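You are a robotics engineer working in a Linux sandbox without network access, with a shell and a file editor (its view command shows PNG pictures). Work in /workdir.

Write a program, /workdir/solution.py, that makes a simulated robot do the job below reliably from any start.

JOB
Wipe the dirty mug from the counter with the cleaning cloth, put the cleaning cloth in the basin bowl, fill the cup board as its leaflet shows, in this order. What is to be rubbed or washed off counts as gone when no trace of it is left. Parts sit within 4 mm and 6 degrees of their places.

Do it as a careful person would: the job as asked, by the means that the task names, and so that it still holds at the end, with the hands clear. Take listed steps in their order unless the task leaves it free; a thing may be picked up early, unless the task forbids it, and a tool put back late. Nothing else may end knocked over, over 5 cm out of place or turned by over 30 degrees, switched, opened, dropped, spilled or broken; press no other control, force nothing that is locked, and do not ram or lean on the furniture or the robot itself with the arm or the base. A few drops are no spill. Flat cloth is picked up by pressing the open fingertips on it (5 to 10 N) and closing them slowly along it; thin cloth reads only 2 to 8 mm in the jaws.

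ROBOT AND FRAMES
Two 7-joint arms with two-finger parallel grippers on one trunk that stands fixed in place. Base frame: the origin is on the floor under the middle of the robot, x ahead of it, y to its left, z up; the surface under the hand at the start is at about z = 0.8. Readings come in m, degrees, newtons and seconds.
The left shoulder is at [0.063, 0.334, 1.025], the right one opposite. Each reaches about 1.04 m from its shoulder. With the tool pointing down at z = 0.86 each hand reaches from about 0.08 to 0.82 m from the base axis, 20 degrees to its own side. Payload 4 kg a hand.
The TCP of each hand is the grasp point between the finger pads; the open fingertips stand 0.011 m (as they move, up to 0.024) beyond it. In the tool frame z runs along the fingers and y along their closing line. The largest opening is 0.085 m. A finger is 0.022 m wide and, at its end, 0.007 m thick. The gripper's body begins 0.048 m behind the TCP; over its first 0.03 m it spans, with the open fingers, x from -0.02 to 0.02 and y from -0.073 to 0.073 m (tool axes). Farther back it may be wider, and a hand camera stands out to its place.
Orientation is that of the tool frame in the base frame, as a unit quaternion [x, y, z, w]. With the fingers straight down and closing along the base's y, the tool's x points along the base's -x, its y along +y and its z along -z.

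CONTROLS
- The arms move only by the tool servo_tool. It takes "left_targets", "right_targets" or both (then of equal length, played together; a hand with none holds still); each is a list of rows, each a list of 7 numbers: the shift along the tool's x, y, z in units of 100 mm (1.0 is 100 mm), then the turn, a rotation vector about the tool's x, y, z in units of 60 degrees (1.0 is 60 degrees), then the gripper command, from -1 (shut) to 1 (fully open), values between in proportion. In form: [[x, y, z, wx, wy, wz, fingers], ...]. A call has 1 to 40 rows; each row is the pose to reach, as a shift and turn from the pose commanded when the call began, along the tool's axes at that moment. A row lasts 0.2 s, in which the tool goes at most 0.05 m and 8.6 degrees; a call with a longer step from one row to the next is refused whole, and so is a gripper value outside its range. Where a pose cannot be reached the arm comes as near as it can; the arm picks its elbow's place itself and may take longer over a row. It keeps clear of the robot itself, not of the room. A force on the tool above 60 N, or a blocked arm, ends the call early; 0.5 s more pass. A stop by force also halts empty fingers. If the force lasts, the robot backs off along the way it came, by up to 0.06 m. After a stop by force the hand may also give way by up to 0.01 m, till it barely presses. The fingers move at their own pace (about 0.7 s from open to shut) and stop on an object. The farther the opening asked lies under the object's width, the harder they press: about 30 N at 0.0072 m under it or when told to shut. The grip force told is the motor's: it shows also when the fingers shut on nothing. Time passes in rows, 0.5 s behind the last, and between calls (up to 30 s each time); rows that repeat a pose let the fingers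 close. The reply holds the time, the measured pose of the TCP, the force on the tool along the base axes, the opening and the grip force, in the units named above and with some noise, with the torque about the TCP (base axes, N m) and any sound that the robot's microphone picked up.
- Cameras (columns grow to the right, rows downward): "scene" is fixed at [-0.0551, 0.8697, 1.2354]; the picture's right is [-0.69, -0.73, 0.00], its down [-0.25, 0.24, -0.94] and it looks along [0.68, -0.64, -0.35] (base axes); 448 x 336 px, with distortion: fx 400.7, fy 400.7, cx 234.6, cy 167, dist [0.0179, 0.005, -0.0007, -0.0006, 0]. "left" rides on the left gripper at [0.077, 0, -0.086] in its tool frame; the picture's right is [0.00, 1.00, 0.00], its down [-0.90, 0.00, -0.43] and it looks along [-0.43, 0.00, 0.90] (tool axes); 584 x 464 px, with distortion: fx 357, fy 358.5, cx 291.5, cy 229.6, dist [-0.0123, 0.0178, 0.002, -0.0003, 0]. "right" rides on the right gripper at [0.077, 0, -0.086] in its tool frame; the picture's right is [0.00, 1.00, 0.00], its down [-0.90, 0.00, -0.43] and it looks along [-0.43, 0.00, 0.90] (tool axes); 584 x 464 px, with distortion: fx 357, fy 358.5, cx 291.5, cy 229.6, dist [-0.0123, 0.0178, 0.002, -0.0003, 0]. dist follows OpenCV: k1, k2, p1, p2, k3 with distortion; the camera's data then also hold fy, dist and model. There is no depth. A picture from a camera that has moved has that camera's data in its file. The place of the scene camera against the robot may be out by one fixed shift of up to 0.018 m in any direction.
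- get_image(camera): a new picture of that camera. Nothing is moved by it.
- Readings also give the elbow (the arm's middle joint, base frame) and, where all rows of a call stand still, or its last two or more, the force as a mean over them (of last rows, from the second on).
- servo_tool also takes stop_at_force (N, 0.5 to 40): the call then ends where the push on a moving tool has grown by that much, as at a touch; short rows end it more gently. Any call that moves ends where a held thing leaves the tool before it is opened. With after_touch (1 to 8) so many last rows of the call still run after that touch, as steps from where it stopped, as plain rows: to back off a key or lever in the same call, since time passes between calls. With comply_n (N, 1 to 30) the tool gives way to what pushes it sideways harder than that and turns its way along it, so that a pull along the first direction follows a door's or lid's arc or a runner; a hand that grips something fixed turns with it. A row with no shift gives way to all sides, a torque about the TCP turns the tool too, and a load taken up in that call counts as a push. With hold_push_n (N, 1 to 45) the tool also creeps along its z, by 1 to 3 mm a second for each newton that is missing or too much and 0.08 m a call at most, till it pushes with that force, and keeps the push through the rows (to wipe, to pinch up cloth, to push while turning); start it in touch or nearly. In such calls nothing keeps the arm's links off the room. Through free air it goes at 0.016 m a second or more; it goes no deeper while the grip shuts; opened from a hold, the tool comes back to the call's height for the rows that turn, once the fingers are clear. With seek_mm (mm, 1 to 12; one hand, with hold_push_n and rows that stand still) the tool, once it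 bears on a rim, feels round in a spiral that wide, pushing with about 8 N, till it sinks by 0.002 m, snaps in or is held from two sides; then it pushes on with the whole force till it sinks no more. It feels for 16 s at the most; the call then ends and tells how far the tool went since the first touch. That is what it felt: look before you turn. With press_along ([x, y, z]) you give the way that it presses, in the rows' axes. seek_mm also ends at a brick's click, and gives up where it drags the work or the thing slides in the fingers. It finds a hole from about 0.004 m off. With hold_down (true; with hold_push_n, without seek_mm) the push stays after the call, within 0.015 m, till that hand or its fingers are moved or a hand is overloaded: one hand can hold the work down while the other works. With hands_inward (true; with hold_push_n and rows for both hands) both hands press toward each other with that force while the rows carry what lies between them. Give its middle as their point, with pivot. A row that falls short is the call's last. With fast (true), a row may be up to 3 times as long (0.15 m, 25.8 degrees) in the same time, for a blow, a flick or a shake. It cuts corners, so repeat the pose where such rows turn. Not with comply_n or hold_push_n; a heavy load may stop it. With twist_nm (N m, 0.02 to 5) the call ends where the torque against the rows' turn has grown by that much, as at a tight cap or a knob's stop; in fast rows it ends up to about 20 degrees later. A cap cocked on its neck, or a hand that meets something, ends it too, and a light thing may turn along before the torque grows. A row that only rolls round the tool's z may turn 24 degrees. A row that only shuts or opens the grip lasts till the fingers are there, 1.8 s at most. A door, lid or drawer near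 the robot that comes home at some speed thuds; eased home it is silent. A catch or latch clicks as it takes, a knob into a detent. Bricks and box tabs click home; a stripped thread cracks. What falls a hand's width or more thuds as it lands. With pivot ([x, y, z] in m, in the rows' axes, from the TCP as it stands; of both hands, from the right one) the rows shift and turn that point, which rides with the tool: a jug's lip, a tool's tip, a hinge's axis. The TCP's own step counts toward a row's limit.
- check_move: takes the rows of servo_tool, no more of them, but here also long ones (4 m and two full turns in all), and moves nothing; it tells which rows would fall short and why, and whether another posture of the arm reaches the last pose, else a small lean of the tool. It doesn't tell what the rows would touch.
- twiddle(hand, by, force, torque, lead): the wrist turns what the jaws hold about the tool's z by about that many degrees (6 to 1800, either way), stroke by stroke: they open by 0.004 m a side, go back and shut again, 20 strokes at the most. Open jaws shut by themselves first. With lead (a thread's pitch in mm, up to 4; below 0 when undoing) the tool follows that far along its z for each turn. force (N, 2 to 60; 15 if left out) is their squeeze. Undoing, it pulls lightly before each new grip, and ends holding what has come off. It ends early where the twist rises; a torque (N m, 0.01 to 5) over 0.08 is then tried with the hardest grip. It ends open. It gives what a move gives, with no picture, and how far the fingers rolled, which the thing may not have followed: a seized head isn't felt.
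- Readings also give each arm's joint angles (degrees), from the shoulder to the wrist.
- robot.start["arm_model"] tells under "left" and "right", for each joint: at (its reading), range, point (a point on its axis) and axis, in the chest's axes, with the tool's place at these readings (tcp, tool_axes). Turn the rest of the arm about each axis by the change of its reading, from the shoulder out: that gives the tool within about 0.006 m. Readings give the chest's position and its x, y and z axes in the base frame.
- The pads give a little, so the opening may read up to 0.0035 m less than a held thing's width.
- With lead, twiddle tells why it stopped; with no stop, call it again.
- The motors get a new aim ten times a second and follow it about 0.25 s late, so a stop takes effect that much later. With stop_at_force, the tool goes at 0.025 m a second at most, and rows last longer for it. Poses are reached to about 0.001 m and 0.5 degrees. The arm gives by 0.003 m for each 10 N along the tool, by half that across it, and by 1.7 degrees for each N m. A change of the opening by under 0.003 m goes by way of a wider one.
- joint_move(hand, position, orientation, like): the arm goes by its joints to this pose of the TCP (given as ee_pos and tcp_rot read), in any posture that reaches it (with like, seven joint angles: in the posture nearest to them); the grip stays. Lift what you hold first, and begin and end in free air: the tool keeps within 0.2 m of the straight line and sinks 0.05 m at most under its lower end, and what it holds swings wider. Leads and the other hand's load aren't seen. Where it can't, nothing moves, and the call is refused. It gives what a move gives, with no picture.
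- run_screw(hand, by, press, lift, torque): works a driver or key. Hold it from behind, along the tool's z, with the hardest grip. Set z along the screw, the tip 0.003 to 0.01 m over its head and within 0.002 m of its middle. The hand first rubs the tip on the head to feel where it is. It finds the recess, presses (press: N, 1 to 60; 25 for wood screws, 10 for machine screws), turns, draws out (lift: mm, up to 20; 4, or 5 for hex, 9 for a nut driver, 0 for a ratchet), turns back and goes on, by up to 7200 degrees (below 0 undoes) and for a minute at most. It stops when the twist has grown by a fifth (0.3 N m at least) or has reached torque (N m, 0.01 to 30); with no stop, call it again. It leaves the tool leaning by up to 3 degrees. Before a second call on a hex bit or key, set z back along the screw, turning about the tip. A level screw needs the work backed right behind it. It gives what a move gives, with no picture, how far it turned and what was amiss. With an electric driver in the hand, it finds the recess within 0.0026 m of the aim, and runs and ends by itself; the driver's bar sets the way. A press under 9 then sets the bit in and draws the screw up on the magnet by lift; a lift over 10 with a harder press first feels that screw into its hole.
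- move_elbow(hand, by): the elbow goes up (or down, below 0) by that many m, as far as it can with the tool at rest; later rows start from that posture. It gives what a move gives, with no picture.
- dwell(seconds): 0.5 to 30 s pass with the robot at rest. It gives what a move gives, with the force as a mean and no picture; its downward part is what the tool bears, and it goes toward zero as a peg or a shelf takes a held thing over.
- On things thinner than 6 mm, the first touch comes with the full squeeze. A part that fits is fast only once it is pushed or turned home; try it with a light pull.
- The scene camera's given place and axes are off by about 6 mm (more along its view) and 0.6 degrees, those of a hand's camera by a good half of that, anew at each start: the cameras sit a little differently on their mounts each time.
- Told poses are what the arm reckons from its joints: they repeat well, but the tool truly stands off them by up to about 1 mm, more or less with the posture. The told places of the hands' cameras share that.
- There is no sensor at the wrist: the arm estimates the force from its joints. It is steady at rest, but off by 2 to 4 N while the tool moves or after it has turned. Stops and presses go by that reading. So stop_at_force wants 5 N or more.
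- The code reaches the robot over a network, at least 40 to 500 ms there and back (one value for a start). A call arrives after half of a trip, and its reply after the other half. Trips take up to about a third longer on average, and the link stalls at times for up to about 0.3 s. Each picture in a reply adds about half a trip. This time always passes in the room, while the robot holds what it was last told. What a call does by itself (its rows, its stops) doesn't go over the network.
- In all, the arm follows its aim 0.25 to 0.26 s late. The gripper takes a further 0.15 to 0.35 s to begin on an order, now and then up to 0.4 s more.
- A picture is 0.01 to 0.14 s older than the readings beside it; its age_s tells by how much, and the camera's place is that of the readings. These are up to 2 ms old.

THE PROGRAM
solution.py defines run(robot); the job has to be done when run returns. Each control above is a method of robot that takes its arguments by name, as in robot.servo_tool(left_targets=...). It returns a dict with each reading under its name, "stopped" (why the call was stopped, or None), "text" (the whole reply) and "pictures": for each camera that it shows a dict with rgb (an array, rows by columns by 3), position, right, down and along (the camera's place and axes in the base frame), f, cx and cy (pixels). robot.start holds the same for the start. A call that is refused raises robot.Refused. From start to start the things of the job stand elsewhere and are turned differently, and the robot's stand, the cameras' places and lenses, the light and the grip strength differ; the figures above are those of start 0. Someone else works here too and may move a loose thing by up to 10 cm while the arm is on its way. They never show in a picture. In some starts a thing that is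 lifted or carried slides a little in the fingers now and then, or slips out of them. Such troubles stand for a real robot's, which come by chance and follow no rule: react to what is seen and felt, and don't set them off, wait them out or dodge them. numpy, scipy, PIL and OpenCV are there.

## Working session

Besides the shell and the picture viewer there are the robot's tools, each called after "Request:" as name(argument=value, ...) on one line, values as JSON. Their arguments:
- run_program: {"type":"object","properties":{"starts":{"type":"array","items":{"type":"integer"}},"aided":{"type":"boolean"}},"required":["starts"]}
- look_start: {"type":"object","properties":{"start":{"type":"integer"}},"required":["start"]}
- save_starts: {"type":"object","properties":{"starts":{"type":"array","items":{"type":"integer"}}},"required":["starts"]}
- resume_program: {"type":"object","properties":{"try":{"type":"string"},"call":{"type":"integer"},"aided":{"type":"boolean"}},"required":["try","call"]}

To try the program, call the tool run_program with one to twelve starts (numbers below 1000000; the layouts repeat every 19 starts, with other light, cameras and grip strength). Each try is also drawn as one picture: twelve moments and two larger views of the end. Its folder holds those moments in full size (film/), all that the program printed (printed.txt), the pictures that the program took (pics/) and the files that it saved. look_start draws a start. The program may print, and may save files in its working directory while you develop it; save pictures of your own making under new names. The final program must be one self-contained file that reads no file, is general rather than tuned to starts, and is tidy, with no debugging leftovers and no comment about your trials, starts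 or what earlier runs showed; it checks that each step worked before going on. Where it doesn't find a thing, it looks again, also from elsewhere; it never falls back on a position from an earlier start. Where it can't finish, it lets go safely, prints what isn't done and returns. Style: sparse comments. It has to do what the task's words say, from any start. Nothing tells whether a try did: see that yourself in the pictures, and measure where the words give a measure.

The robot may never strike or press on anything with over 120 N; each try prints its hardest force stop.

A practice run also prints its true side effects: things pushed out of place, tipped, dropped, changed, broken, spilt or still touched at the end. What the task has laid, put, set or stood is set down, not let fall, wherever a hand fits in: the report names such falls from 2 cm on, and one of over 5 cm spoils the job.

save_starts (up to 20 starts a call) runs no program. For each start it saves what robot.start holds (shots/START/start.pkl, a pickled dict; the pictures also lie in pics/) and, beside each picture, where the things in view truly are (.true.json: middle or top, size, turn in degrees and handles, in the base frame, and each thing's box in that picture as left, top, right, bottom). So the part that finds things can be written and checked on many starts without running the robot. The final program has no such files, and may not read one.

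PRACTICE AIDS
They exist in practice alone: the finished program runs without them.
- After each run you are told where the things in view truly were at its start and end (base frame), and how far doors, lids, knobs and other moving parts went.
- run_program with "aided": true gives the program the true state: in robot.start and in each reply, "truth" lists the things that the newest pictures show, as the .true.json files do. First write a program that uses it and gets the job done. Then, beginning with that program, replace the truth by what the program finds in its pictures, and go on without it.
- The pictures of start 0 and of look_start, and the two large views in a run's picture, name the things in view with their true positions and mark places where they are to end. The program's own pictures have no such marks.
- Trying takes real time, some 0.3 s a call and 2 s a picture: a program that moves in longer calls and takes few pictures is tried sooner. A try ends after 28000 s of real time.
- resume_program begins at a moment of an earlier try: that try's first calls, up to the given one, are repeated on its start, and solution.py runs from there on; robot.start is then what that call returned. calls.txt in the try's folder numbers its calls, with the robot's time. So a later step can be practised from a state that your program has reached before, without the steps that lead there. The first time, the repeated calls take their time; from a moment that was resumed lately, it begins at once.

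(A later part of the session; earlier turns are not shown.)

```bash
cd /workdir && cat dev/p3_vision.py
```

```text
DIRECTIONS, CIRCLE = np.arange(0.0, 180.0, 10.0), np.arange(2.0, 360.0, 5.0)


def grid(middle, half, step):
    x, y = (np.arange(-n, n + 1) * step for n in np.round(np.broadcast_to(half, 2) / step))
    return middle + np.stack(np.broadcast_arrays(x[:, None], y, 0.0), -1)


def polar(middle, radii, angles=CIRCLE):
    return middle + np.asarray(radii)[:, None] * heading(angles)[:, None]


def peak(scores):
    return np.unravel_index(np.argmax(scores), np.shape(scores))


def tones(rgb):
    """Brightness and warmth, on a scale on which the grain is about even."""
    red, green, blue = np.moveaxis(np.log(rgb + 20), -1, 0)
    return np.stack([(red + green + blue) / 3, (red - blue) / 3], -1)


def seat(picture, mount):
    """The true place and axes of a camera that sits on its hand a little otherwise than it is told to."""
    told = np.array([picture[key] for key in ("right", "down", "along")], float)
    return picture["position"] + mount[:3] @ told, Rotation.from_rotvec(mount[3:]).as_matrix() @ told


def take_view(hand):
    pose, half = hand.measured(), hand.gap / 2
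    tip = FINGERTIP - 7 * half ** 2
    finger = [(half - 0.004, tip + 0.002), (half + 0.012, tip + 0.002),
              (half - 0.004, tip - 0.06), (half + 0.036, tip - 0.06)]
    knuckle = [(half + 0.03, tip - 0.04), (0.08, -0.06), (0.01, -0.06), (half, tip - 0.04)]
    parts = np.array([[[x, side * y, z] for y, z in part for x in (-0.014, 0.014)]
                      for part in (finger, knuckle) for side in (1, -1)])
    picture = hand.robot.get_image(camera=hand.name)["pictures"][hand.name]
    return View(picture, hand.mount, pose[:3] + parts @ axes(pose).T)


class View:
    """A hand camera's picture, to be read at points of the room."""

    def __init__(self, picture, mount, fingers):
        self.picture, self.mount, self.fingers = picture, mount, fingers
        self.lens, self.frame = seat(picture, mount)
        self.rgb = np.asarray(picture["rgb"], np.float32)
        self.clear = np.ones(self.rgb.shape[:2], np.float32)
        for part in fingers:
            self.hide(part)
        self.past_fingers = self.clear.copy()

    def project(self, points):
        picture, local = self.picture, (points - self.lens) @ self.frame.T
        x, y = np.moveaxis(local[..., :2] / np.maximum(local[..., 2:], 0.01), -1, 0)
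        k1, k2, p1, p2, k3 = picture["dist"]
        square = np.minimum(x * x + y * y, 1.5)
        stretch = 1 + square * (k1 + square * (k2 + square * k3)) + 2 * (p1 * y + p2 * x)
        return np.stack([picture["f"] * (x * stretch + p2 * square) + picture["cx"],
                         picture["fy"] * (y * stretch + p1 * square) + picture["cy"]], -1)

    def read(self, image, points):
        return cv2.remap(image, self.project(points).astype(np.float32), None, cv2.INTER_LINEAR)

    def colours(self, points):
        return self.read(self.rgb, points)

    def sees(self, points):
        return self.read(self.clear, points) > 0.999

    def hide(self, points):
        cv2.fillConvexPoly(self.clear, cv2.convexHull(self.project(points).reshape(-1, 2).astype(np.int32)), 0)

    def hide_things(self, things):
        for thing in things:
            self.hide(np.array([polar(end, [thing.kind.radius + 0.008]) for end in (thing.at, thing.top)]))
        return self

    @cached_property
    def plan_view(self):
        """The points, one metre under the lens, of the picture that it would take looking straight down."""
        step = 1 / self.picture["f"]
        points = grid(self.lens - UP, 1.3, 10 * step)
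        seen = points[self.sees(points)]
        return grid((seen.min(0) + seen.max(0)) / 2, np.ptp(seen[:, :2], axis=0) / 2 + 10 * step, step)

    @cached_property
    def edges(self):
        """For each direction, how clearly a sharp edge lies across it, from 0 to 1 whatever its contrast."""
        seen = ndimage.binary_erosion(self.read(self.past_fingers, self.plan_view) > 0.999, iterations=6)
        image, spots, energy = tones(self.colours(self.plan_view)), grid(np.zeros(3), 11, 1.0), []
        for angle in DIRECTIONS:
            across, along = spots @ heading(angle), spots @ heading(angle + 90)
            slope = cv2.filter2D(image, -1, across * np.exp(-0.5 * (across / 1.2) ** 2 - 0.5 * (along / 5) ** 2))
            energy.append(slope[..., 0] ** 2 + slope[..., 1] ** 2)
        around = np.array([cv2.GaussianBlur(layer * seen, (0, 0), 5) for layer in energy])
        energy = np.array(energy)
        clutter = np.roll(energy, len(energy) // 2, 0) + np.median(energy[::3, seen]) + 1e-9
        return seen * np.maximum(energy - 0.8 * around, 0) / (energy + 4 * clutter)

    def in_plan(self, points):
        slopes = (points - self.lens)[..., :2] / (self.lens - points)[..., 2:]
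        return (self.lens[:2] + slopes - self.plan_view[0, 0, :2]) * self.picture["f"]

    def edge_at(self, points, normals):
        layers = np.broadcast_to(np.round(normals / 10) % len(DIRECTIONS), points.shape[:-1])
        return ndimage.map_coordinates(self.edges, [layers, *np.moveaxis(self.in_plan(points), -1, 0)], order=1)

    def rings(self, middles, radii):
        """For a level ring round each point: the mean edge on it, and the share of it that is in sight."""
        scale = self.picture["f"] / (self.lens[2] - middles[0, 0, 2])
        shifts = np.round(polar(0, radii)[..., :2] * scale).astype(int)
        reach, (rows, columns) = np.abs(shifts).max(), self.edges.shape[1:]
        clear = np.pad(self.read(self.clear, self.plan_view), reach)
        edges = np.pad(self.edges, ((0, 0), (reach, reach), (reach, reach))) * clear
        total = np.zeros((2, rows, columns), np.float32)
        for angle, spots in zip(CIRCLE, shifts + reach):
            windows = [np.s_[i:i + rows, j:j + columns] for i, j in spots]
            layer = edges[round(angle / 10) % len(DIRECTIONS)]
            total[0] += np.maximum(layer[windows[0]], layer[windows[-1]])
            total[1] += clear[windows[0]]
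        where = self.in_plan(middles)[..., ::-1].astype(np.float32)
        return np.array([cv2.remap(part, where, None, cv2.INTER_CUBIC) for part in total]) / len(CIRCLE)


def ring_scores(views, middles, *radii):
    edge, sight = sum(view.rings(middles, radii) for view in views)
    return edge / (sight + 0.2)


def vessel_scores(views, kind, feet):
    rim = ring_scores(views, feet + UP * kind.height, kind.radius, kind.radius - kind.wall)
    return 0.65 * rim + 0.35 * ring_scores(views, feet + UP * CORK, kind.floor)


def find_bowl(view, near, within):
    """The middle of the basin's floor, from the round plug in it."""
    spots = grid(near + PLUG, within, 0.001)
    scores = ring_scores([view], spots, PLUG_RADIUS)
    return spots[peak(scores)] - PLUG, scores.max()


def board_outline():
    """Points on the edges of the board and its recesses, with the directions across these edges."""
    spots = [middle + RECESS_RADIUS * heading(CIRCLE[::2])[:, :2] for middle in RECESSES]
    normals = [CIRCLE[::2]] * len(RECESSES)
    for angle in (0.0, 90.0, 180.0, 270.0):
        spots.append((heading(angle) + np.linspace(-0.9, 0.9, 36)[:, None] * heading(angle + 90))[:, :2] * BOARD_HALF)
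        normals.append(np.full(36, angle))
    return np.vstack(spots), np.hstack(normals)


def board_edges(view, board, within):
    """The clearest edge near each point of the outline, how clear it is, and whether it is in sight."""
    spots, normals = board_outline()
    offsets = np.linspace(-within, within, 41)
    points = polar(board.point(spots)[:, None], offsets, normals + board.yaw)
    edges = view.edge_at(points, normals[:, None] + board.yaw) * (1 - 0.5 * (offsets / within) ** 2)
    seen = view.sees(points).all(1)
    return points[np.arange(len(points)), edges.argmax(1)], seen * edges.max(1), seen


def fit_board(views, board, within, calibrate=False):
    """The board's pose that fits the views best and, if asked for, how the camera sits on the hand."""
    spots, normals = board_outline()
    slack = np.array([0.003] * 3 + [0.005] * 3)
    sightings = [board_edges(view, board, within) for view in views]

    def unpack(values):
        mount = values[3:] * slack if calibrate else views[0].mount
        return Board(board.at + values[:3] * [0.004, 0.004, 0], board.yaw + values[2]), mount

    def errors(values):
        guess, mount = unpack(values)
        out = [values]
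        for view, (points, clarity, _) in zip(views, sightings):
            lens, frame = seat(view.picture, mount)
            rays = (points - view.lens) @ view.frame.T @ frame
            hits = lens + rays * (BOARD_TOP - lens[2]) / rays[:, 2:]
            off = ((hits - guess.point(spots)) * heading(normals + guess.yaw)).sum(1)
            out.append(clarity * (clarity > 0.3) * off / 0.0003)
        return np.hstack(out)

    start = [0, 0, 0, *(views[0].mount / slack if calibrate else [])]
    return unpack(least_squares(errors, start, loss="soft_l1").x)


def calibrate_on_board(views, board):
    for within in (0.011, 0.004, 0.002):
        board, mount = fit_board(views, board, within, calibrate=True)
        views = [View(view.picture, mount, view.fingers) for view in views]
    return board, mount


def track_board(view, board):
    """The board's pose close to the known one, and how far the picture speaks for it (above 0) or against it."""
    for within in (0.005, 0.002):
        board = fit_board([view], board, within)[0]
    _, clarity, seen = board_edges(view, board, 0.001)
    return board, (clarity[seen] - 0.3).sum()


def find_board(view, near, within, yaws):
    step, margin = 0.003, 66
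    spots, (outline, normals) = grid(near, within + margin * step, step / 3), board_outline()
    edges = [ndimage.maximum_filter(view.edge_at(spots, angle), 5)[::3, ::3] for angle in DIRECTIONS]
    size, scores = len(edges[0]) - 2 * margin, []
    for yaw in yaws:
        corners = np.round(Board(np.zeros(3), yaw).point(outline) / step).astype(int) + margin
        layers = np.round((normals + yaw) / 10).astype(int) % len(DIRECTIONS)
        scores.append(sum(edges[layer][i:i + size, j:j + size] for (i, j, _), layer in zip(corners, layers)))
    turn, i, j = peak(scores)
    return track_board(view, Board(spots[::3, ::3][i + margin, j + margin], wrap(yaws[turn])))


def find_things(room, left_views, right_views):
    """The coasters, mugs and glasses in the overviews, each where nothing else stands."""
    found, views = [], left_views + right_views
    for view in views:
        view.hide(room.board.point((BOARD_HALF + 0.005) * [[1, 1], [1, -1], [-1, 1], [-1, -1]]))
    for kinds, sources in (((COASTER,) * 4, left_views), (MUGS, right_views), (GLASSES, right_views)):
        feet = grid(room.worktop, (0.26, 0.75), 0.001)
        scores = np.max([vessel_scores(sources, kind, feet) for kind in set(kinds)], axis=0)
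        places = []
        for kind in kinds:
            for place in [thing.at for thing in found] + places:
                scores[apart(feet, place) < 0.072] = 0
            if scores.max() < kind.clarity:
                raise Failed(f"a {kind.name.split()[-1]} is not to be seen")
            places.append(feet[peak(scores)])
        places.sort(key=lambda place: shade(min(sources, key=lambda view: apart(view.lens, place)), Thing(kind, place)))
        found += map(Thing, kinds, places)
        for view in views:
            view.hide_things(found)
    return found


def shade(view, thing):
    """How bright a vessel's inside is against what lies round it."""
    inside, outside = (view.colours(polar(thing.top, thing.kind.radius + offsets)).sum(-1)
                       for offsets in (np.linspace(-0.032, -0.004, 10), np.array([0.004, 0.008])))
    return np.median(inside) / (np.percentile(outside, 65) + 1)


def find_vessel(room, view, thing, within):
    """Where a thing stands near its known place, and how well it shows."""
    kind, feet = thing.kind, grid(thing.at, within, 0.001)
    scores = np.array([vessel_scores([view], kind, feet + UP * lift) for lift in (-0.005, 0.0, 0.005)])
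    scores += 0.04 * (apart(feet, thing.at) < 0.012)
    for other in room.things:
        if other is not thing and (other.kind is COASTER) == (kind is COASTER):
            scores[:, apart(feet, other.at) < 0.06] = 0
    level, *spot = peak(scores)
    foot, offsets = feet[tuple(spot)], np.linspace(-0.002, 0.002, 21)
    rim = polar(foot + UP * (kind.height + 0.005 * (level - 1)), kind.radius + offsets)
    edges = sum(view.edge_at(rim - inward * heading(CIRCLE)[:, None], CIRCLE[:, None]) for inward in (0, kind.wall))
    weights, off = edges.max(1), offsets[edges.argmax(1)]
    fit = least_squares(lambda v: weights * (heading(CIRCLE) @ v + v[2] - off) / 0.0003, np.zeros(3), loss="soft_l1")
    return foot + fit.x * [1, 1, 0], scores.max()


def find_handle(room, view, mug):
    yaws = np.arange(-180.0, 180.0, 0.5)
    bar = polar(mug.at, HANDLE_BAR[:, 0], yaws) + UP * HANDLE_BAR[:, 1:]
    sides = [np.max([view.edge_at(bar + side * half * heading(yaws + 90)[:, None], yaws[:, None] + 90).mean(1)
                     for half in (0.0055, 0.006, 0.0065)], axis=0) for side in (1, -1)]
    scores = ndimage.gaussian_filter1d(np.sqrt((sides[0] + 0.05) * (sides[1] + 0.05)), 1, mode="wrap")
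    scores[room.gap(bar[:, 3], 0.0, 0.0, mug) < 0] = 0
    return yaws[scores.argmax()]


def find_cloth(view, near, within):
    """The middle of a dull patch with folds in all directions, and how creased it is."""
    spots = grid(near, within, 0.002)
    seen = ndimage.binary_erosion(view.sees(spots), iterations=4)
    light = tones(view.read(cv2.GaussianBlur(view.rgb, (0, 0), 1), spots))[..., 0]
    dull = seen & (np.abs(light - np.percentile(light, 75) + 0.5) < 0.35)
    slope = ndimage.gaussian_filter(light, 1, (1, 0)) + 1j * ndimage.gaussian_filter(light, 1, (0, 1))
    folds = dull * slope ** 2 / (np.abs(slope) ** 2 + 0.012 ** 2)
    creased = ndimage.gaussian_filter(np.abs(folds), 11) - np.abs(ndimage.gaussian_filter(folds, 11))
    patches = ndimage.label(creased >= 0.4 * creased.max())[0]
    return spots[patches == patches[peak(creased)]].mean(0), creased.max()


def bare_counter(room, views):
    """Points of the counter with nothing flat lying on them, far enough from its edge to stand a cup on."""
    spots, votes = grid(room.worktop, (0.26, 0.75), 0.005), 0
    for view in views:
        seen, tone = view.sees(spots), tones(view.read(cv2.GaussianBlur(view.rgb, (0, 0), 2), spots))
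        bright = tone[..., 0] > np.percentile(tone[seen, 0], 50)
        usual = (np.abs(tone - np.median(tone[seen & bright], axis=0)) < [0.33, 0.045]).all(-1)
        votes += seen * (usual - 0.5)
    bare = votes > 0
    for cup in room.cups:
        bare |= apart(spots, cup.at) < np.where(votes == 0, 0.07, cup.kind.floor)
    bare = ndimage.binary_closing(bare, np.ones((7, 7))) & (spots[..., 0] < room.bowl[0] - TOWEL)
    return spots[::3, ::3][ndimage.distance_transform_edt(bare, 0.005)[::3, ::3] > 0.05]


def stain(view, mug):
    """How much browner the inside of a mug is than the light in the room, from about 0 to 1."""
    wall = polar(mug.at, np.linspace(0.035, 0.039, 12)) + UP * np.linspace(0.025, 0.06, 12)[:, None]
    mouth = wall + (view.lens - wall) * (mug.top - wall)[..., 2:] / (view.lens - wall)[..., 2:]
    seen = view.sees(wall) & (apart(mouth, mug.at) < mug.kind.radius - 0.009)
    if not seen.any():
        raise Failed("the inside of the mug is not in sight")
    red, _, blue = view.colours(wall)[seen].mean(0) / np.percentile(view.rgb, 75, axis=(0, 1))
    return (red - blue) / (red + 0.04)
```

```bash
cd /workdir && cat dev/p4_job.py; cat dev/logger.py dev/build.sh
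```

```text
class Job:
    def __init__(self, robot):
        self.robot, self.room = robot, Room()
        self.left, self.right = Hand(robot, "left"), Hand(robot, "right")
        self.slid = np.zeros(3)
        self.cloth_taken = False

    @property
    def has_cloth(self):
        return self.cloth_taken and self.right.holds

    def persist(self, step, *arguments, tries=4):
        for remaining in reversed(range(tries)):
            try:
                return step(*arguments)
            except (Failed, self.robot.Refused) as trouble:
                print("Trouble:", trouble)
                self.back_off()
                if not remaining:
                    raise

    def back_off(self):
        """Lets go of whatever stands on its own, and takes both hands home."""
        for hand in (self.right, self.left):
            if not (hand is self.right and self.has_cloth):
                hand.grip(min(max(hand.opening, hand.gap + 0.015), OPEN))
            hand.move(shifted(hand.aim, -0.04 * axes(hand.aim)[:, 2]), step=0.02)
            hand.move(at_height(hand.aim, max(hand.aim[2], CLOTH_CLEAR if hand.holds else COUNTER + 0.2)))
            hand.move(hand.home)
            hand.unfold(hand.home)

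    def travel(self, hand, goal, opening=OPEN):
        """Goes over whatever stands in the way, with the other hand at home unless it holds something."""
        other = self.left if hand is self.right else self.right
        if goal is not hand.home:
            if apart(other.aim, other.home) > 0.02 and not other.holds:
                self.travel(other, other.home)
            if abs(hand.read("joint angles")[2]) > 75:
                self.travel(hand, hand.home)
                hand.unfold(hand.home)
        for z in np.arange(COUNTER + 0.1, COUNTER + 0.31, 0.02):
            up, over = (at_height(pose, max(z, pose[2])) for pose in (hand.aim, hand.unwound(goal)))
            if self.room.hand_gap(between(up, over, 0.02)).min() > 0.02:
                break
        hand.go(up, opening, over, goal, goal)

    def view_from(self, hand, pose):
        self.travel(hand, pose)
        return take_view(hand)

    def look(self, hand, point, height, turn=0.0, handle=None):
        pose = plan_look(self.room, hand, point, height, turn, handle)
        if pose is None:
            raise Failed(f"the {hand.name} hand has no room to look")
        return self.view_from(hand, pose)

    def survey(self):
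        room = self.room
        for hand in (self.right, self.left):
            hand.unfold(hand.home)
        for x, y in ((0.72, -0.2), (0.72, 0.0), (0.6, -0.1), (0.72, -0.4)):
            view = self.view_from(self.right, lens_at([x, y, COUNTER + 0.46], 0, 33))
            room.bowl, clarity = find_bowl(view, np.array([x + 0.12, y + 0.1, BOWL_FLOOR]), (0.2, 0.25))
            print("DBG bowl", room.bowl, clarity)
            if clarity > 0.36:
                break
        else:
            raise Failed("the basin is not to be seen")
        right_views = [self.view_from(self.right, lens_at(room.worktop + [x, y, 0.4], 0, 18 + 50 * x))
                       for x, y in ((0.2, -0.42), (0, -0.5), (0, -0.34), (0, -0.18), (0, -0.02))]
        self.calibrate()
        left_views = [self.view_from(self.left, lens_at(room.worktop + [0, y, 0.4], 0, 18)) for y in (0.48, 0.26, 0.04)]
        view = self.view_from(self.left, lens_at(room.bowl + [-0.15, 0.17, 0.34], -20, 38))
        bowl, clarity = find_bowl(view, room.bowl, 0.02)
        print("DBG bowl", bowl, clarity)
        room.bowl = bowl if clarity > 0.3 else room.bowl
        room.things = find_things(room, left_views, right_views[1:])
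        room.bare = bare_counter(room, left_views + right_views[1:])
        sightings = [find_cloth(view.hide_things(room.things), at_height(view.lens, CLOTH_MIDDLE), 0.28)
                     for view in right_views]
        room.cloth = max(sightings, key=lambda sighting: sighting[1])[0]
        print("DBG things", [(t.kind.name, t.at.round(3)) for t in room.things], room.cloth)

    def calibrate(self):
        """Finds the board, and from it how the left hand's camera sits."""
        room, hand = self.room, self.left
        for shift in ([0.17, 0.36, 0.42], [0.1, 0.5, 0.42], [0.05, 0.25, 0.42]):
            view = self.view_from(hand, lens_at(room.worktop + shift, 0, 25))
            board, evidence = find_board(view, at_height(view.lens, BOARD_TOP), 0.18, np.arange(0.0, 360.0, 1.5))
            print("DBG board", board, evidence)
            if evidence > 20:
                views = [self.look(hand, board.at + [x, y, 0], height, turn) for x, y, height, turn in
                         ((-0.02, -0.07, 0.3, -65), (0.02, 0.0, 0.22, 0), (-0.02, 0.07, 0.3, 65))]
                room.board, hand.mount = calibrate_on_board(views, board)
                print("DBG cal", room.board, hand.mount, [track_board(View(v.picture, hand.mount, v.fingers), room.board) for v in views])
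                if all(track_board(View(v.picture, hand.mount, v.fingers), room.board)[1] > 10 for v in views):
                    return
                hand.mount = np.zeros(6)
        raise Failed("the cup board is not to be seen")

    def see_board(self, view=None):
        """Follows the board, from a picture at hand if that is enough. Tells whether it has stayed put."""
        room = self.room
        board, evidence = track_board(view.hide_things(room.things), room.board) if view else (None, 0)
        for turn in (0, 50, -50):
            if evidence < 3:
                view = self.look(self.left, room.board.at, 0.33, turn)
                board = find_board(view, room.board.at, 0.12, room.board.yaw + np.arange(-45.0, 45.0, 1.5))[0]
                known = room.board
                room.move_board(board)
                board, evidence = track_board(view.hide_things(room.things), board)
                room.move_board(known)
        print("DBG see board", board, evidence)
        if evidence < 3:
            raise Failed("the cup board is not to be seen")
        stayed = apart(board.at, room.board.at) < 0.003
        if not stayed:
            room.move_board(board)
        room.board = board
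        return stayed

    def locate(self, hand, thing):
        """Measures a thing from close above, and goes after it if it isn't where it was."""
        room, kind, height, turn = self.room, thing.kind, CLOSE, 0.0
        for attempt in range(6):
            view = self.look(hand, thing.top, height, turn, thing.yaw if kind.handle else None)
            place, clarity = find_vessel(room, view, thing, 0.7 * height)
            print("DBG locate", kind.name, place, clarity, height)
            if clarity < kind.clarity:
                height, turn = 0.3, (0.0, 50.0, -50.0)[attempt % 3]
                continue
            settled = height == CLOSE and apart(place, thing.at) < 0.02
            room.stand(thing, place)
            if kind.handle:
                thing.yaw = find_handle(room, view, thing)
            if settled:
                self.check_neighbours(view, thing)
                return view
            height = CLOSE
        raise Failed(f"the {kind.name} is not to be seen")

    def check_neighbours(self, view, thing):
        room = self.room
        for other in room.cups:
            if other is not thing and apart(other.at, thing.at) < 0.25 and room.board.beyond(other.at) > 0:
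                place, clarity = find_vessel(room, view, other, 0.11)
                print("DBG   neighbour", other.kind.name, apart(place, other.at), clarity)
                if clarity > other.kind.clarity + 0.06 and apart(place, other.at) > 0.015:
                    room.stand(other, place)

    def nearer_hand(self, thing):
        return self.left if apart(thing.at, self.left.shoulder) < 0.74 or thing.at[1] > 0 else self.right

    def carry(self, thing, plan):
        if plan is None:
            raise Failed(f"there is no way to carry the {thing.kind.name}")
        room, hand, kind = self.room, plan.hand, thing.kind
        print("DBG carry", kind.name, hand.name, plan.cost, plan.take, plan.put, plan.route[0, 2] - plan.take[2])
        self.travel(hand, shifted(plan.take, UP * (kind.bite + 0.015)), PINCH_OPENING)
        place, clarity = find_vessel(room, take_view(hand), thing, 0.012)
        print("DBG   prepinch", apart(place, thing.at), clarity)
        if clarity < 0.6 * kind.clarity:
            raise Failed(f"the {kind.name} has been moved")
        hand.move(plan.take, step=0.005, stop_at_force=8)
        if hand.aim[2] > plan.take[2] + 0.006:
            raise Failed(f"the fingers don't get onto the rim of the {kind.name}")
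        put, trouble = shifted(plan.put, UP * (hand.aim - plan.take)[2]), None
        hand.grip(0.0)
        if not hand.holds:
            raise Failed(f"the fingers missed the {kind.name}")
        arrived = hand.move(plan.route[0], step=0.015) and hand.move(*plan.route)
        origin, taken = Thing(kind, thing.at, thing.yaw), plan.take
        thing.at, thing.yaw = carried(origin, taken, hand.aim)
        if not hand.holds:
            room.stand(thing, thing.at)
            raise Failed(f"the {kind.name} slipped from the fingers")
        if not arrived:
            trouble = f"the {hand.name} hand stopped short with the {kind.name}"
        elif room.board.beyond(thing.at) < 0:
            evidence = track_board(take_view(hand).hide_things(room.things), room.board)[1]
            print("DBG   held board", evidence)
            if evidence < -2:
                trouble = "the cup board has been moved"
        if trouble:
            reached = length((plan.route - hand.aim)[:, :4] * [1, 1, 1, 0.001]).argmin()
            hand.move(*plan.route[reached::-1])
            put = taken
        self.set_down(hand, put)
        place, thing.yaw = carried(origin, taken, hand.aim)
        room.stand(thing, place)
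        if trouble:
            raise Failed(trouble)

    @staticmethod
    def set_down(hand, pose):
        if hand.move(shifted(pose, UP * 0.008), step=0.005, stop_at_force=10):
            hand.move(pose, step=0.0015, stop_at_force=6)
        hand.grip(0.024)
        hand.go(shifted(hand.aim, UP * 0.045), step=0.02)

    def wipe_mug(self):
        mug = self.persist(self.find_dirty_mug)
        stains = [1.0]
        for _ in range(8):
            stains.append(self.persist(self.wipe_once, mug))
            print("DBG stains", stains)
            if stains[-1] < 0.12 and stains[-2] - stains[-1] < 0.1:
                return
        raise Failed("the mug doesn't come clean")

    def find_dirty_mug(self):
        mugs = sorted((cup for cup in self.room.cups if cup.kind.handle), key=lambda mug: -mug.at[1])
        return max(mugs, key=lambda mug: dbg(stain(self.locate(self.nearer_hand(mug), mug), mug)))

    def wipe_once(self, mug):
        """Rubs the inside of the mug for a while, and tells how stained it is then."""
        left, right = self.left, self.right
        self.hold_handle(mug)
        if not self.has_cloth:
            self.fetch_cloth()
        ahead = right.outward(mug.at)
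        ends = ahead - 160, min(mug.yaw - 70, ahead + 40)
        inside = pose_at(mug.at + UP * WIPE_HEIGHT, np.mean(ends))
        over = at_height(inside, CLOTH_CLEAR)
        self.carry_cloth(over, over, over, over)
        self.carry_cloth(shifted(inside, UP * 0.06), step=0.03)
        right.go(inside, step=0.005, stop_at_force=25)
        strokes = [pose_at(inside[:3], yaw) for yaw in ends] * 10
        right.go(*strokes, inside, turn=23)
        self.carry_cloth(over, step=0.03)
        self.carry_cloth(right.home)
        left.grip(0.04)
        left.go(handle_poses(mug.at, mug.yaw)[0], step=0.02)
        return stain(self.locate(left, mug), mug)

    def hold_handle(self, mug):
        room, left, right = self.room, self.left, self.right
        for limit in (2.0, 7.0, 9.0):
            if self.has_cloth or wiping_cost(room, left, right, mug, mug.at, mug.yaw) < limit:
                break
            plan = plan_wiping_place(room, left, right, mug)
            self.locate(plan.hand if plan else self.nearer_hand(mug), mug)
            self.carry(mug, plan_wiping_place(room, left, right, mug))
            self.locate(left, mug)
        over, hold = handle_poses(mug.at, mug.yaw)
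        self.travel(left, over, 0.04)
        left.go(hold, step=0.005, stop_at_force=8)
        if not 0.008 < left.grip(0.0) < 0.018:
            raise Failed("the fingers missed the mug's handle")

    def see_cloth(self):
        room = self.room
        for height, turn in ((0.3, 0), (0.3, 0), (0.36, 45), (0.36, -45)):
            view = self.look(self.right, room.cloth, height, turn).hide_things(room.things)
            place, creases = find_cloth(view, room.cloth, 0.22)
            print("DBG cloth", place, creases)
            if creases > 0.45:
                moved, room.cloth = apart(place, room.cloth), place
                if moved < 0.06:
                    return
        raise Failed("the cleaning cloth is not to be seen")

    def fetch_cloth(self):
        room, hand = self.room, self.right
        self.see_cloth()
        pinch = plan_reach(room, hand, room.cloth + UP * 0.017, 20)
        self.travel(hand, shifted(pinch, UP * 0.07))
        place, creases = find_cloth(take_view(hand), room.cloth, 0.15)
        print("DBG cloth close", place, creases)
        if apart(place, room.cloth) > 0.03:
            raise Failed("the cleaning cloth has been moved")
        hand.move(pinch, step=0.005, stop_at_force=12)
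        hand.go(*np.linspace(OPEN, 0.0, 7))
        hand.grip(0.0)
        self.cloth_taken = True
        self.carry_cloth(plan_reach(room, hand, at_height(room.cloth, CLOTH_CLEAR), 20))

    def carry_cloth(self, *ways, **options):
        arrived = self.right.move(*ways, **options)
        self.room.cloth = at_height(self.right.aim[:3], CLOTH_MIDDLE)
        if not self.has_cloth:
            raise Failed("the cleaning cloth is not in the fingers")
        if not arrived:
            raise Failed("the right hand stopped short with the cleaning cloth")

    def stow_cloth(self):
        room, hand = self.room, self.right
        if not self.has_cloth:
            self.see_cloth()
            if room.in_bowl(room.cloth):
                return
            self.fetch_cloth()
        self.travel(self.left, self.left.home)
        low = plan_reach(room, hand, room.bowl + [-0.01, -0.085, 0.05], 20)
        high = plan_reach(room, hand, at_height(low[:3], hand.home[2]), low[4])
        self.carry_cloth(at_height(hand.aim, high[2]), high, high, high)
        self.carry_cloth(low, step=0.02)
        hand.grip(0.06)
        self.cloth_taken = False
        hand.go(shifted(low, -0.08 * axes(low)[:, 2]), high, step=0.03)
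        room.cloth[2] += BOWL_FLOOR - COUNTER
        self.see_cloth()
        if not room.in_bowl(room.cloth):
            raise Failed("the cleaning cloth doesn't lie in the bowl")

    def make_room_for_handles(self):
        room, hand = self.room, self.left
        for _ in range(3):
            self.see_board()
            shift = plan_slide(room, hand, self.slid)
            print("DBG slide", shift, handle_gaps(room, room.board))
            if length(shift) < 0.004:
                return
            before = room.board.at
            ridge = min((RECESSES[:2].mean(0), RECESSES[2:].mean(0)), key=lambda spot: room.board.point(spot)[0])
            grip = pose_at(room.board.point(ridge) + UP * 0.0135, room.board.yaw % 180 - 90)
            self.travel(hand, shifted(grip, UP * 0.06), 0.056)
            if not self.see_board(take_view(hand)):
                continue
            self.travel(hand, shifted(grip, UP * 0.03), 0.056)
            hand.go(grip, step=0.004, stop_at_force=10)
            if hand.grip(0.03) > 0.034:
                hand.move(shifted(grip, shift * (1 + 0.002 / length(shift))), step=0.004, stop_at_force=30)
            hand.grip(0.056)
            hand.go(shifted(hand.aim, UP * 0.04))
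            room.move_board(Board(before + shift, room.board.yaw))
            self.slid += shift

    def place_on_board(self, thing, index):
        room = self.room
        for attempt in range(8):
            on_board = room.board.beyond(thing.at) < 0
            plan = None if on_board else self.next_leg(thing, index)
            hand = plan.hand if plan else self.nearer_hand(thing)
            view = self.locate(hand, thing)
            if room.board.beyond(thing.at) < 0:
                if not self.see_board(view):
                    continue
                off = apart(thing.at, room.board.seat(thing.kind, index))
                turned = abs(wrap(thing.yaw - room.board.yaw)) if thing.kind.handle else 0.0
                print("DBG RESULT", thing.kind.name, 1000 * (thing.at - room.board.seat(thing.kind, index)), wrap(thing.yaw - room.board.yaw))
                if max(off / 0.004, turned / 6) < (0.6 if attempt < 4 else 0.85):
                    return
            plan = self.next_leg(thing, index)
            if plan is None or plan.hand is hand:
                self.carry(thing, plan)
        raise Failed(f"the {thing.kind.name} doesn't come to sit in its place")

    def next_leg(self, thing, index):
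        board = self.room.board
        yaw = board.yaw if thing.kind.handle else thing.yaw
        return plan_leg(self.room, self.left, self.right, thing, board.seat(thing.kind, index), yaw)

    def fill_board(self):
        """As on the leaflet: the coasters, then the mugs with their handles to the right, then the glasses."""
        room = self.room
        self.persist(self.make_room_for_handles)
        things = sorted(room.things, key=lambda thing: (thing.kind is not COASTER, not thing.kind.handle, -thing.at[1]))
        recesses = sorted(range(4), key=lambda index: -room.board.point(RECESSES[index])[0])
        recesses += [LABELS.index(cup.kind) for cup in things[4:]]
        for thing, index in [*zip(things, recesses), *zip(things[4:-1], recesses[4:])]:
            self.persist(self.place_on_board, thing, index)


def run(robot):
    job = Job(robot)
    steps = {"look over the counter": lambda: job.persist(job.survey, tries=3),
             "wipe the dirty mug": job.wipe_mug,
             "put the cleaning cloth in the basin bowl": lambda: job.persist(job.stow_cloth),
             "fill the cup board": job.fill_board,
             "take the hands clear": lambda: job.persist(job.travel, job.left, job.left.home)}
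    for done, step in enumerate(steps.values()):
        try:
            step()
        except (Failed, robot.Refused) as trouble:
            print(f"Giving up, as {trouble}. Not done: {'; '.join(list(steps)[done:])}.")
            return
    print("Done.")


def dbg(x):
    print('DBG', x); return x
_run = run
def run(robot):
    import pickle, time, traceback
    np.set_printoptions(precision=4, suppress=True, linewidth=200, legacy='1.25')
    log = [('start', {}, robot.start)]
    class Spy:
        start, Refused = robot.start, robot.Refused
        def __getattr__(self, name):
            def call(**kw):
                r = getattr(robot, name)(**kw)
                r['tag'] = '/'.join(f.name for f in traceback.extract_stack()[:-1] if f.name in Job.__dict__ and f.name not in ('persist', 'view_from', 'look', 'fill_board', 'wipe_mug'))
                log.append((name, kw, r))
                if name == 'get_image':
                    print(f"#{len(log)-1} pic {kw['camera']} {r['tag']}"); return r
                for h in ('left', 'right'):
                    if h+'_targets' in kw or kw.get('hand') == h:
                        extra = [x[:200] for x in r['text'].split('\n') if not x.startswith(('t:', 'left_', 'right_', 'chest', 'left joints', 'right joints'))]
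                        print(f"#{len(log)-1} t{r['t']:.1f}", h[0], r[h+'_ee_pos'], 'F', r[h+'_wrist_force'], 'gap', r[h+'_finger_gap'], r[h+'_grip_force'], 'q', [round(x) for x in r[h+'_joint angles']], r['tag'].split('/')[-1], 'STOP '+str(r['stopped']) if r['stopped'] else '', extra or '')
                return r
            return call
    t0 = time.time()
    try:
        _run(Spy())
    except Exception:
        print(traceback.format_exc())
    finally:
        pickle.dump(log, open('log.pkl', 'wb'))
        print('wall', round(time.time()-t0), ' '*2500+'.')
#!/bin/sh
cd /workdir
cat dev/p1_motion.py dev/p2_plan.py dev/p3_vision.py dev/p4_job.py "$@" > solution.py
python3 -m py_compile solution.py && wc -l solution.py
```

```bash
cd /workdir && cat dev/fake.py dev/lib.py dev/layouts.py; tail -30 /tmp/fake.txt
```

```text
"""kinematic stand-in with a flat-shaded camera, for dry runs: fake.py layout[:trouble,...] ..."""
exec(open('/workdir/dev/layouts.py').read())
import runpy, os
Rot = Rotation
class Fake:
    class Refused(Exception): pass
    def __init__(s, n, troubles):
        s.room, _, _ = layout(n); s.rng = np.random.default_rng(n); s.troubles = troubles
        s.start = pickle.load(open(f'/workdir/shots/{n}/start.pkl','rb')); s.cam = s.start['pictures']; s.start['pictures'] = {}
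        s.s = dict(s.start); s.s['text'] = ''; s.held = {}; s.cloth = s.room.bowl+[-0.11,-0.382,-0.013]; s.dirt = 1.0; s.lifts = 0
        s.tray = np.array([t.at for t in s.room.things if t.kind is COASTER and t.at[2] > 0.802]); s.board0 = s.room.board.at
    def get_image(s, camera):
        R = Rot.from_quat(s.s[camera+'_tcp_rot']); pic = dict(s.cam[camera]); room = s.room; a = np.radians(25.5)
        pic.update(position=s.s[camera+'_ee_pos']+R.apply(LENS), right=R.apply([0,1,0]), down=R.apply([-np.cos(a),0,-np.sin(a)]), along=R.apply([-np.sin(a),0,np.cos(a)]))
        v = View(pic, np.array([.002,-.002,.003,.004,-.003,.005]), []); im = np.full(v.rgb.shape, (40,40,40), np.uint8)
        def fill(P, c):
            P = np.array(P).reshape(-1,3); loc = (P-v.lens)@v.frame.T; P = P[loc[:,2] > 0.02]
            if len(P) > 2: cv2.fillConvexPoly(im, cv2.convexHull((v.project(P)*16).astype(np.int32)), [int(x) for x in c], cv2.LINE_AA, 4)
        b = at_height(room.bowl, .8)
        fill(grid(b-[0.2,0,0],(0.39,0.7),0.01), (130,110,75)); fill(grid(room.bowl+[.035,0,0],(.22,.25),.01), (150,125,85)); fill(polar(room.bowl+PLUG,[.03]), (30,30,30))
        B = room.board; fill(B.point(grid(np.zeros(3),BOARD_HALF,.01)[...,:2]), (110,70,25))
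        for r in RECESSES: fill(polar(B.point(r),[.048]), (90,55,20))
        for t in sorted(room.things, key=lambda t: (t.kind is not COASTER, -apart(t.at, v.lens))):
            k = t.kind; c = np.array({COASTER:(70,60,45),GREY_MUG:(40,36,28),CREAM_MUG:(150,125,85),SMOKED_GLASS:(100,85,58),CLEAR_GLASS:(145,122,84)}[k])
            if k.handle: fill([t.at+o*heading(t.yaw)+w*heading(t.yaw+90)+UP*z for o,z in ((.04,.07),(.083,.06)) for w in (-.006,.006)], c)
            fill([polar(t.at,[k.floor]),polar(t.top,[k.radius])], c*0.95); fill(polar(t.top,[k.radius]), c*1.1)
            fill(polar(t.top,[k.radius-k.wall]), (2+16*s.dirt,2+6*s.dirt,2) if k is GREY_MUG else c*0.85)
            if apart(t.at, v.lens) < 0.1 or not k.handle: fill(polar(t.at+UP*CORK,[k.floor]), c*1.05)
        g = np.random.default_rng(1); fill(polar(s.cloth,[.065]), (75,60,40))
        for i in range(150):
            p = s.cloth+heading(g.uniform(0,360))*.06*g.uniform()**.5; fill(p+g.normal(size=(3,3))*[.008,.008,0], np.array((75,60,40))*g.uniform(.7,1.2))
        pic['rgb'] = np.clip(cv2.GaussianBlur(im.astype(np.float32),(0,0),.8)+s.rng.normal(size=im.shape)*1.2,0,255).astype(np.uint8)
        return dict(pictures={camera: pic}, stopped=None)
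    def joint_move(s, hand, position, orientation, like):
        s.s[hand+'_ee_pos'] = position; s.s[hand+'_tcp_rot'] = orientation; s.s[hand+'_joint angles'] = like; s.s['t'] += 6; s.s['stopped'] = None; return dict(s.s)
    def trouble(s, name):
        if name in s.troubles: s.troubles.remove(name); print('!!!! TROUBLE', name); return True
    def servo_tool(s, **kw):
        room = s.room; s.s['stopped'] = None
        for h in ('left','right'):
            rows = kw.get(h+'_targets')
            if not rows: continue
            a = np.array([[0]*7]+rows); assert len(rows) <= 40 and np.abs(a[:,6]).max() <= 1
            r = Rot.from_rotvec(a[:,3:6]*60, degrees=True); d = (r[:-1].inv()*r[1:]).as_rotvec(degrees=True); st = length(np.diff(a[:,:3],axis=0))
            assert st.max() <= 0.5 and (length(d) <= np.where((st < 1e-6) & (length(d[:,:2]) < 1e-3), 24, 8.6)).all(), (st, d)
            t = s.held.get(h); n = len(rows); slip = False
            if t is not None and st.sum() > 0.5:
                s.lifts += 1
                if s.trouble(f'slip{s.lifts}'): n = n//2; slip = True; s.s['stopped'] = 'slip'
            p0 = np.array(s.s[h+'_ee_pos']); R0 = Rot.from_quat(s.s[h+'_tcp_rot']); p = p0+R0.apply(a[n,:3]/10); R = R0*r[n]
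            s.s[h+'_ee_pos'] = p.round(4).tolist(); s.s[h+'_tcp_rot'] = R.as_quat().tolist(); g = (a[-1,6]+1)*0.0425; s.s['t'] += 0.2*n+0.8
            tip = p+R.apply([0,0,.01]); w = 0.0002
            if t == 'cloth': s.cloth = p-UP*.05; s.dirt = max(0, s.dirt-(p[2] < .87)*length(d).sum()/3000); w = .01
            elif t == 'board': room.move_board(Board(room.board.at+(p-p0)*[1,1,0], room.board.yaw)); w = .044
            elif t == 'handle': w = .0124
            elif t: dR = R*R0.inv(); t.at = p+dR.apply(t.at-p0); t.yaw += dR.as_euler('ZXY',degrees=True)[0]; w = .005
            if t is not None and (g > w or slip):
                if t == 'cloth': s.cloth = at_height(s.cloth, .843 if room.in_bowl(s.cloth) else .815)
                elif isinstance(t, Thing): z = t.at[2]; room.stand(t, t.at); print('---- released', t.kind.name, 'drop', round(z-t.at[2],4))
                s.held[h] = None; w = .0002
            elif t is None and g < .035:
                c = [c for c in room.things if abs(apart(tip,c.at)-c.kind.radius) < .01 and c.top[2]-.03 < tip[2] < c.top[2]+.01]
                if g > .02: s.held[h] = 'board' if p[2] < .835 and room.board.beyond(p) < 0 else None; w = .044*bool(s.held[h])
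                elif apart(p, s.cloth) < .03 and p[2] < .88 and h == 'right': s.held[h] = 'cloth'; w = .01
                elif c: s.held[h] = c[0]; w = .005
                elif any(apart(p, c.at+.075*heading(c.yaw)) < .01 and p[2] < .87 for c in room.cups): s.held[h] = 'handle'; w = .0124
            s.s[h+'_finger_gap'] = round(max(g, w),4)
            for c in room.things:
                if length(c.top-p) < .08 and s.trouble(c.kind.name.split()[0]):
                    f = room.free_spots(c); f = f[(apart(f,c.at) < .1) & (apart(f,c.at) > .04)]
                    if len(f): c.at = f[s.rng.integers(len(f))]
            if length(room.board.at-p) < .12 and s.trouble('board'): room.move_board(Board(room.board.at+[.02,.06,0], room.board.yaw+8))
            if length(room.board.at-p) < .15 and isinstance(t, Thing) and t.kind.handle and s.trouble('late'): room.move_board(Board(room.board.at+[.02,.06,0], room.board.yaw+8))
            if length(s.cloth-p) < .1 and s.trouble('cloth'): s.cloth = s.cloth+[-.02,-.08,0]
        return dict(s.s)
os.makedirs('/tmp/fake', exist_ok=True); os.chdir('/tmp/fake')
for n in sys.argv[1:]:
    print('=====', n); n, _, tr = n.partition(':'); f = Fake(int(n), tr.split(',')); runpy.run_path('/workdir/solution.py')['run'](f); B = f.room.board
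    print('END time', round(f.s['t']), 'dirt', f.dirt, 'cloth', f.room.in_bowl(f.cloth), 'board', round(apart(B.at, f.board0),3), 'off', [round(min(apart(t.at, B.point(r)) for r in RECESSES)*1000,1) for t in f.room.things], 'left over', f.troubles)
import sys; sys.path.insert(0,'/workdir/dev')
from data import *
for _f in ('p1_motion','p2_plan','p3_vision'): exec(open(f'/workdir/dev/{_f}.py').read())
np.set_printoptions(precision=4, suppress=True, linewidth=200)
class _R:
    def __init__(s, r): s.r = r
    def get_image(s, camera): return s.r
def view(p, mount=None):
    h = Hand.__new__(Hand); h.robot=_R(p['reply']); h.reply=p['last']; h.name=p['hand']; h.side=1 if h.name=='left' else -1
    h.shoulder=np.array([0.063,0.334*h.side,1.025]); h.mount=np.zeros(6) if mount is None else mount
    v = take_view(h); v.hand = h; return v
def conv(t):
    k = {'steel coaster': COASTER, 'clear glass': CLEAR_GLASS, 'smoked glass': SMOKED_GLASS}.get(t['name'])
    if t['name'] == 'mug': k = GREY_MUG if t['size'][1] < 0.091 else CREAM_MUG
    if k is None: return None
    c = np.array(t['centre'])-UP*k.height/2
    if k.handle: c -= 0.019*heading(t['yaw'])
    th = Thing(k, c, t['yaw']); th.tilt = t['tilt']
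    return th
def things(p): return [c for c in map(conv, p['truth']) if c]
def named(p, name):
    for t in p['truth']:
        if t['name']==name: return t
exec(open('/workdir/dev/lib.py').read())
import json
class _S:
    def __init__(s,n): s.start=pickle.load(open(f'/workdir/shots/{n}/start.pkl','rb'))
def layout(n):
    T={}
    for f in glob.glob(f'/workdir/shots/{n}/pics/*.true.json'):
        for t in json.load(open(f))['things']: T[t['name'], tuple(t.get('centre', ()))] = t
    p={'truth':list(T.values())}; room=Room(); room.things=things(p); room.bowl=np.array(named(p,'basin bowl')['top']) if named(p,'basin bowl') else np.array(named(p,'towel')['centre'])+[0.198,0.014,-0.013]
    b=named(p,'cup board'); room.board=Board(np.array([*b['centre'][:2],BOARD_TOP]),b['yaw'])
    C=sorted([t.at for t in room.things if t.kind is COASTER and t.at[2]>0.802],key=lambda a:a[1]); tray=Board((C[0]+C[-1])/2,bearing(C[-1]-C[0])); t={'size':[0.465,0.125]}
    g=grid(room.worktop,(0.26,0.7),0.015).reshape(-1,3)
    room.bare=g[(g[:,0]<room.bowl[0]-TOWEL-0.05)&(g[:,0]>room.bowl[0]-0.59+0.05)&(g[:,1]>room.bowl[1]-0.6)&((np.abs(tray.spot(g))-np.array(t['size'][:2])/2).max(1)>0.055)&(g[:,1]<room.bowl[1]+0.2)]
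    r=_S(n); return room,Hand(r,'left'),Hand(r,'right')
#119 t239.8 l [0.45, 0.58, 1.12] F [0.0, 0.0, 0.0] gap 0.0274 0.1 q [-32, 0, 0, 100, 0, 55, 12] back_off  ['']
#120 t244.2 l [0.4252, -0.05, 0.914] F [0.0, 0.0, 0.0] gap 0.04 0.1 q [-32, 0, 0, 100, 0, 55, 12] travel  ['']
#121 t247.6 l [0.4202, -0.0796, 0.862] F [0.0, 0.0, 0.0] gap 0.04 0.1 q [-32, 0, 0, 100, 0, 55, 12] hold_handle  ['']
#122 t248.6 l [0.4202, -0.0796, 0.862] F [0.0, 0.0, 0.0] gap 0.0124 0.1 q [-32, 0, 0, 100, 0, 55, 12] hold_handle  ['']
#123 t251.8 r [0.6916, -0.3263, 1.0094] F [0.0, 0.0, 0.0] gap 0.085 0.0 q [-32, 0, 0, 100, 0, 55, 12] travel  ['']
#124 pic right wipe_once/fetch_cloth/see_cloth
DBG cloth [ 0.7967 -0.3579  0.815 ] 0.0003826758
#125 t253.4 r [0.6916, -0.3263, 1.0094] F [0.0, 0.0, 0.0] gap 0.085 0.0 q [-32, 0, 0, 100, 0, 55, 12] travel  ['']
#126 pic right wipe_once/fetch_cloth/see_cloth
DBG cloth [ 0.7962 -0.3583  0.815 ] 0.00038605602
#127 t256.0 r [0.7057, -0.3591, 1.0694] F [0.0, 0.0, 0.0] gap 0.085 0.0 q [-32, 0, 0, 100, 0, 55, 12] travel  ['']
#128 pic right wipe_once/fetch_cloth/see_cloth
DBG cloth [ 0.6989 -0.3872  0.815 ] 0.006539204
#129 t259.6 r [0.7048, -0.2931, 1.0694] F [0.0, 0.0, 0.0] gap 0.085 0.0 q [-32, 0, 0, 100, 0, 55, 12] travel  ['']
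#130 pic right wipe_once/fetch_cloth/see_cloth
DBG cloth [ 0.7987 -0.354   0.815 ] 0.014884844
Trouble: the cleaning cloth is not to be seen
#131 t260.6 r [0.7048, -0.2931, 1.0694] F [0.0, 0.0, 0.0] gap 0.085 0.0 q [-32, 0, 0, 100, 0, 55, 12] back_off  ['']
#132 t261.8 r [0.6959, -0.2845, 1.1074] F [0.0, 0.0, 0.0] gap 0.085 0.0 q [-32, 0, 0, 100, 0, 55, 12] back_off  ['']
#133 t262.8 r [0.6959, -0.2845, 1.1074] F [0.0, 0.0, 0.0] gap 0.085 0.0 q [-32, 0, 0, 100, 0, 55, 12] back_off  ['']
#134 t265.4 r [0.4499, -0.58, 1.1199] F [0.0, 0.0, 0.0] gap 0.085 0.0 q [-32, 0, 0, 100, 0, 55, 12] back_off  ['']
#135 t271.4 r [0.45, -0.58, 1.12] F [0.0, 0.0, 0.0] gap 0.085 0.0 q [-32, 0, 0, 100, 0, 55, 12] back_off  ['']
#136 t272.4 l [0.4202, -0.0796, 0.862] F [0.0, 0.0, 0.0] gap 0.0274 0.1 q [-32, 0, 0, 100, 0, 55, 12] back_off  ['']
#137 t273.8 l [0.4235, -0.0599, 0.8966] F [0.0, 0.0, 0.0] gap 0.0274 0.1 q [-32, 0, 0, 100, 0, 55, 12] back_off  ['']
#138 t275.2 l [0.4235, -0.0599, 1.0] F [0.0, 0.0, 0.0] gap 0.0274 0.1 q [-32, 0, 0, 100, 0, 55, 12] back_off  ['']
#139 t279.0 l [0.4499, 0.58, 1.12] F [0.0, 0.0, 0.0] gap 0.0274 0.1 q [-32, 0, 0, 100, 0, 55, 12] back_off  ['']
#140 t285.0 l [0.45, 0.58, 1.12] F [0.0, 0.0, 0.0] gap 0.0274 0.1 q [-32, 0, 0, 100, 0, 55, 12] back_off  ['']
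Giving up, as the cleaning cloth is not to be seen. Not done: wipe the dirty mug; put the cleaning cloth in the basin bowl; fill the cup board; take the hands clear.
wall 31                                                                                                                                                                                                                                                                                                                                                                                                                                                                                                                                                                                                                                                                                                                                                                                                                                                                                                                                                                                                                                                                                                                                                                                                                                                                                                                                                                                                                                                                                                                                                                                                                                                                                                                                                                                                                                                                                                                                                                                                                                                                                                                                                                                                                                                                                                                   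                                                                                                                                                                                                                                                                                  .
END time 285 dirt 1.0 cloth False board 0.0 off [534.4, 279.3, 421.5, 240.8, 225.0, 731.5, 228.0, 689.4] left over ['']
```

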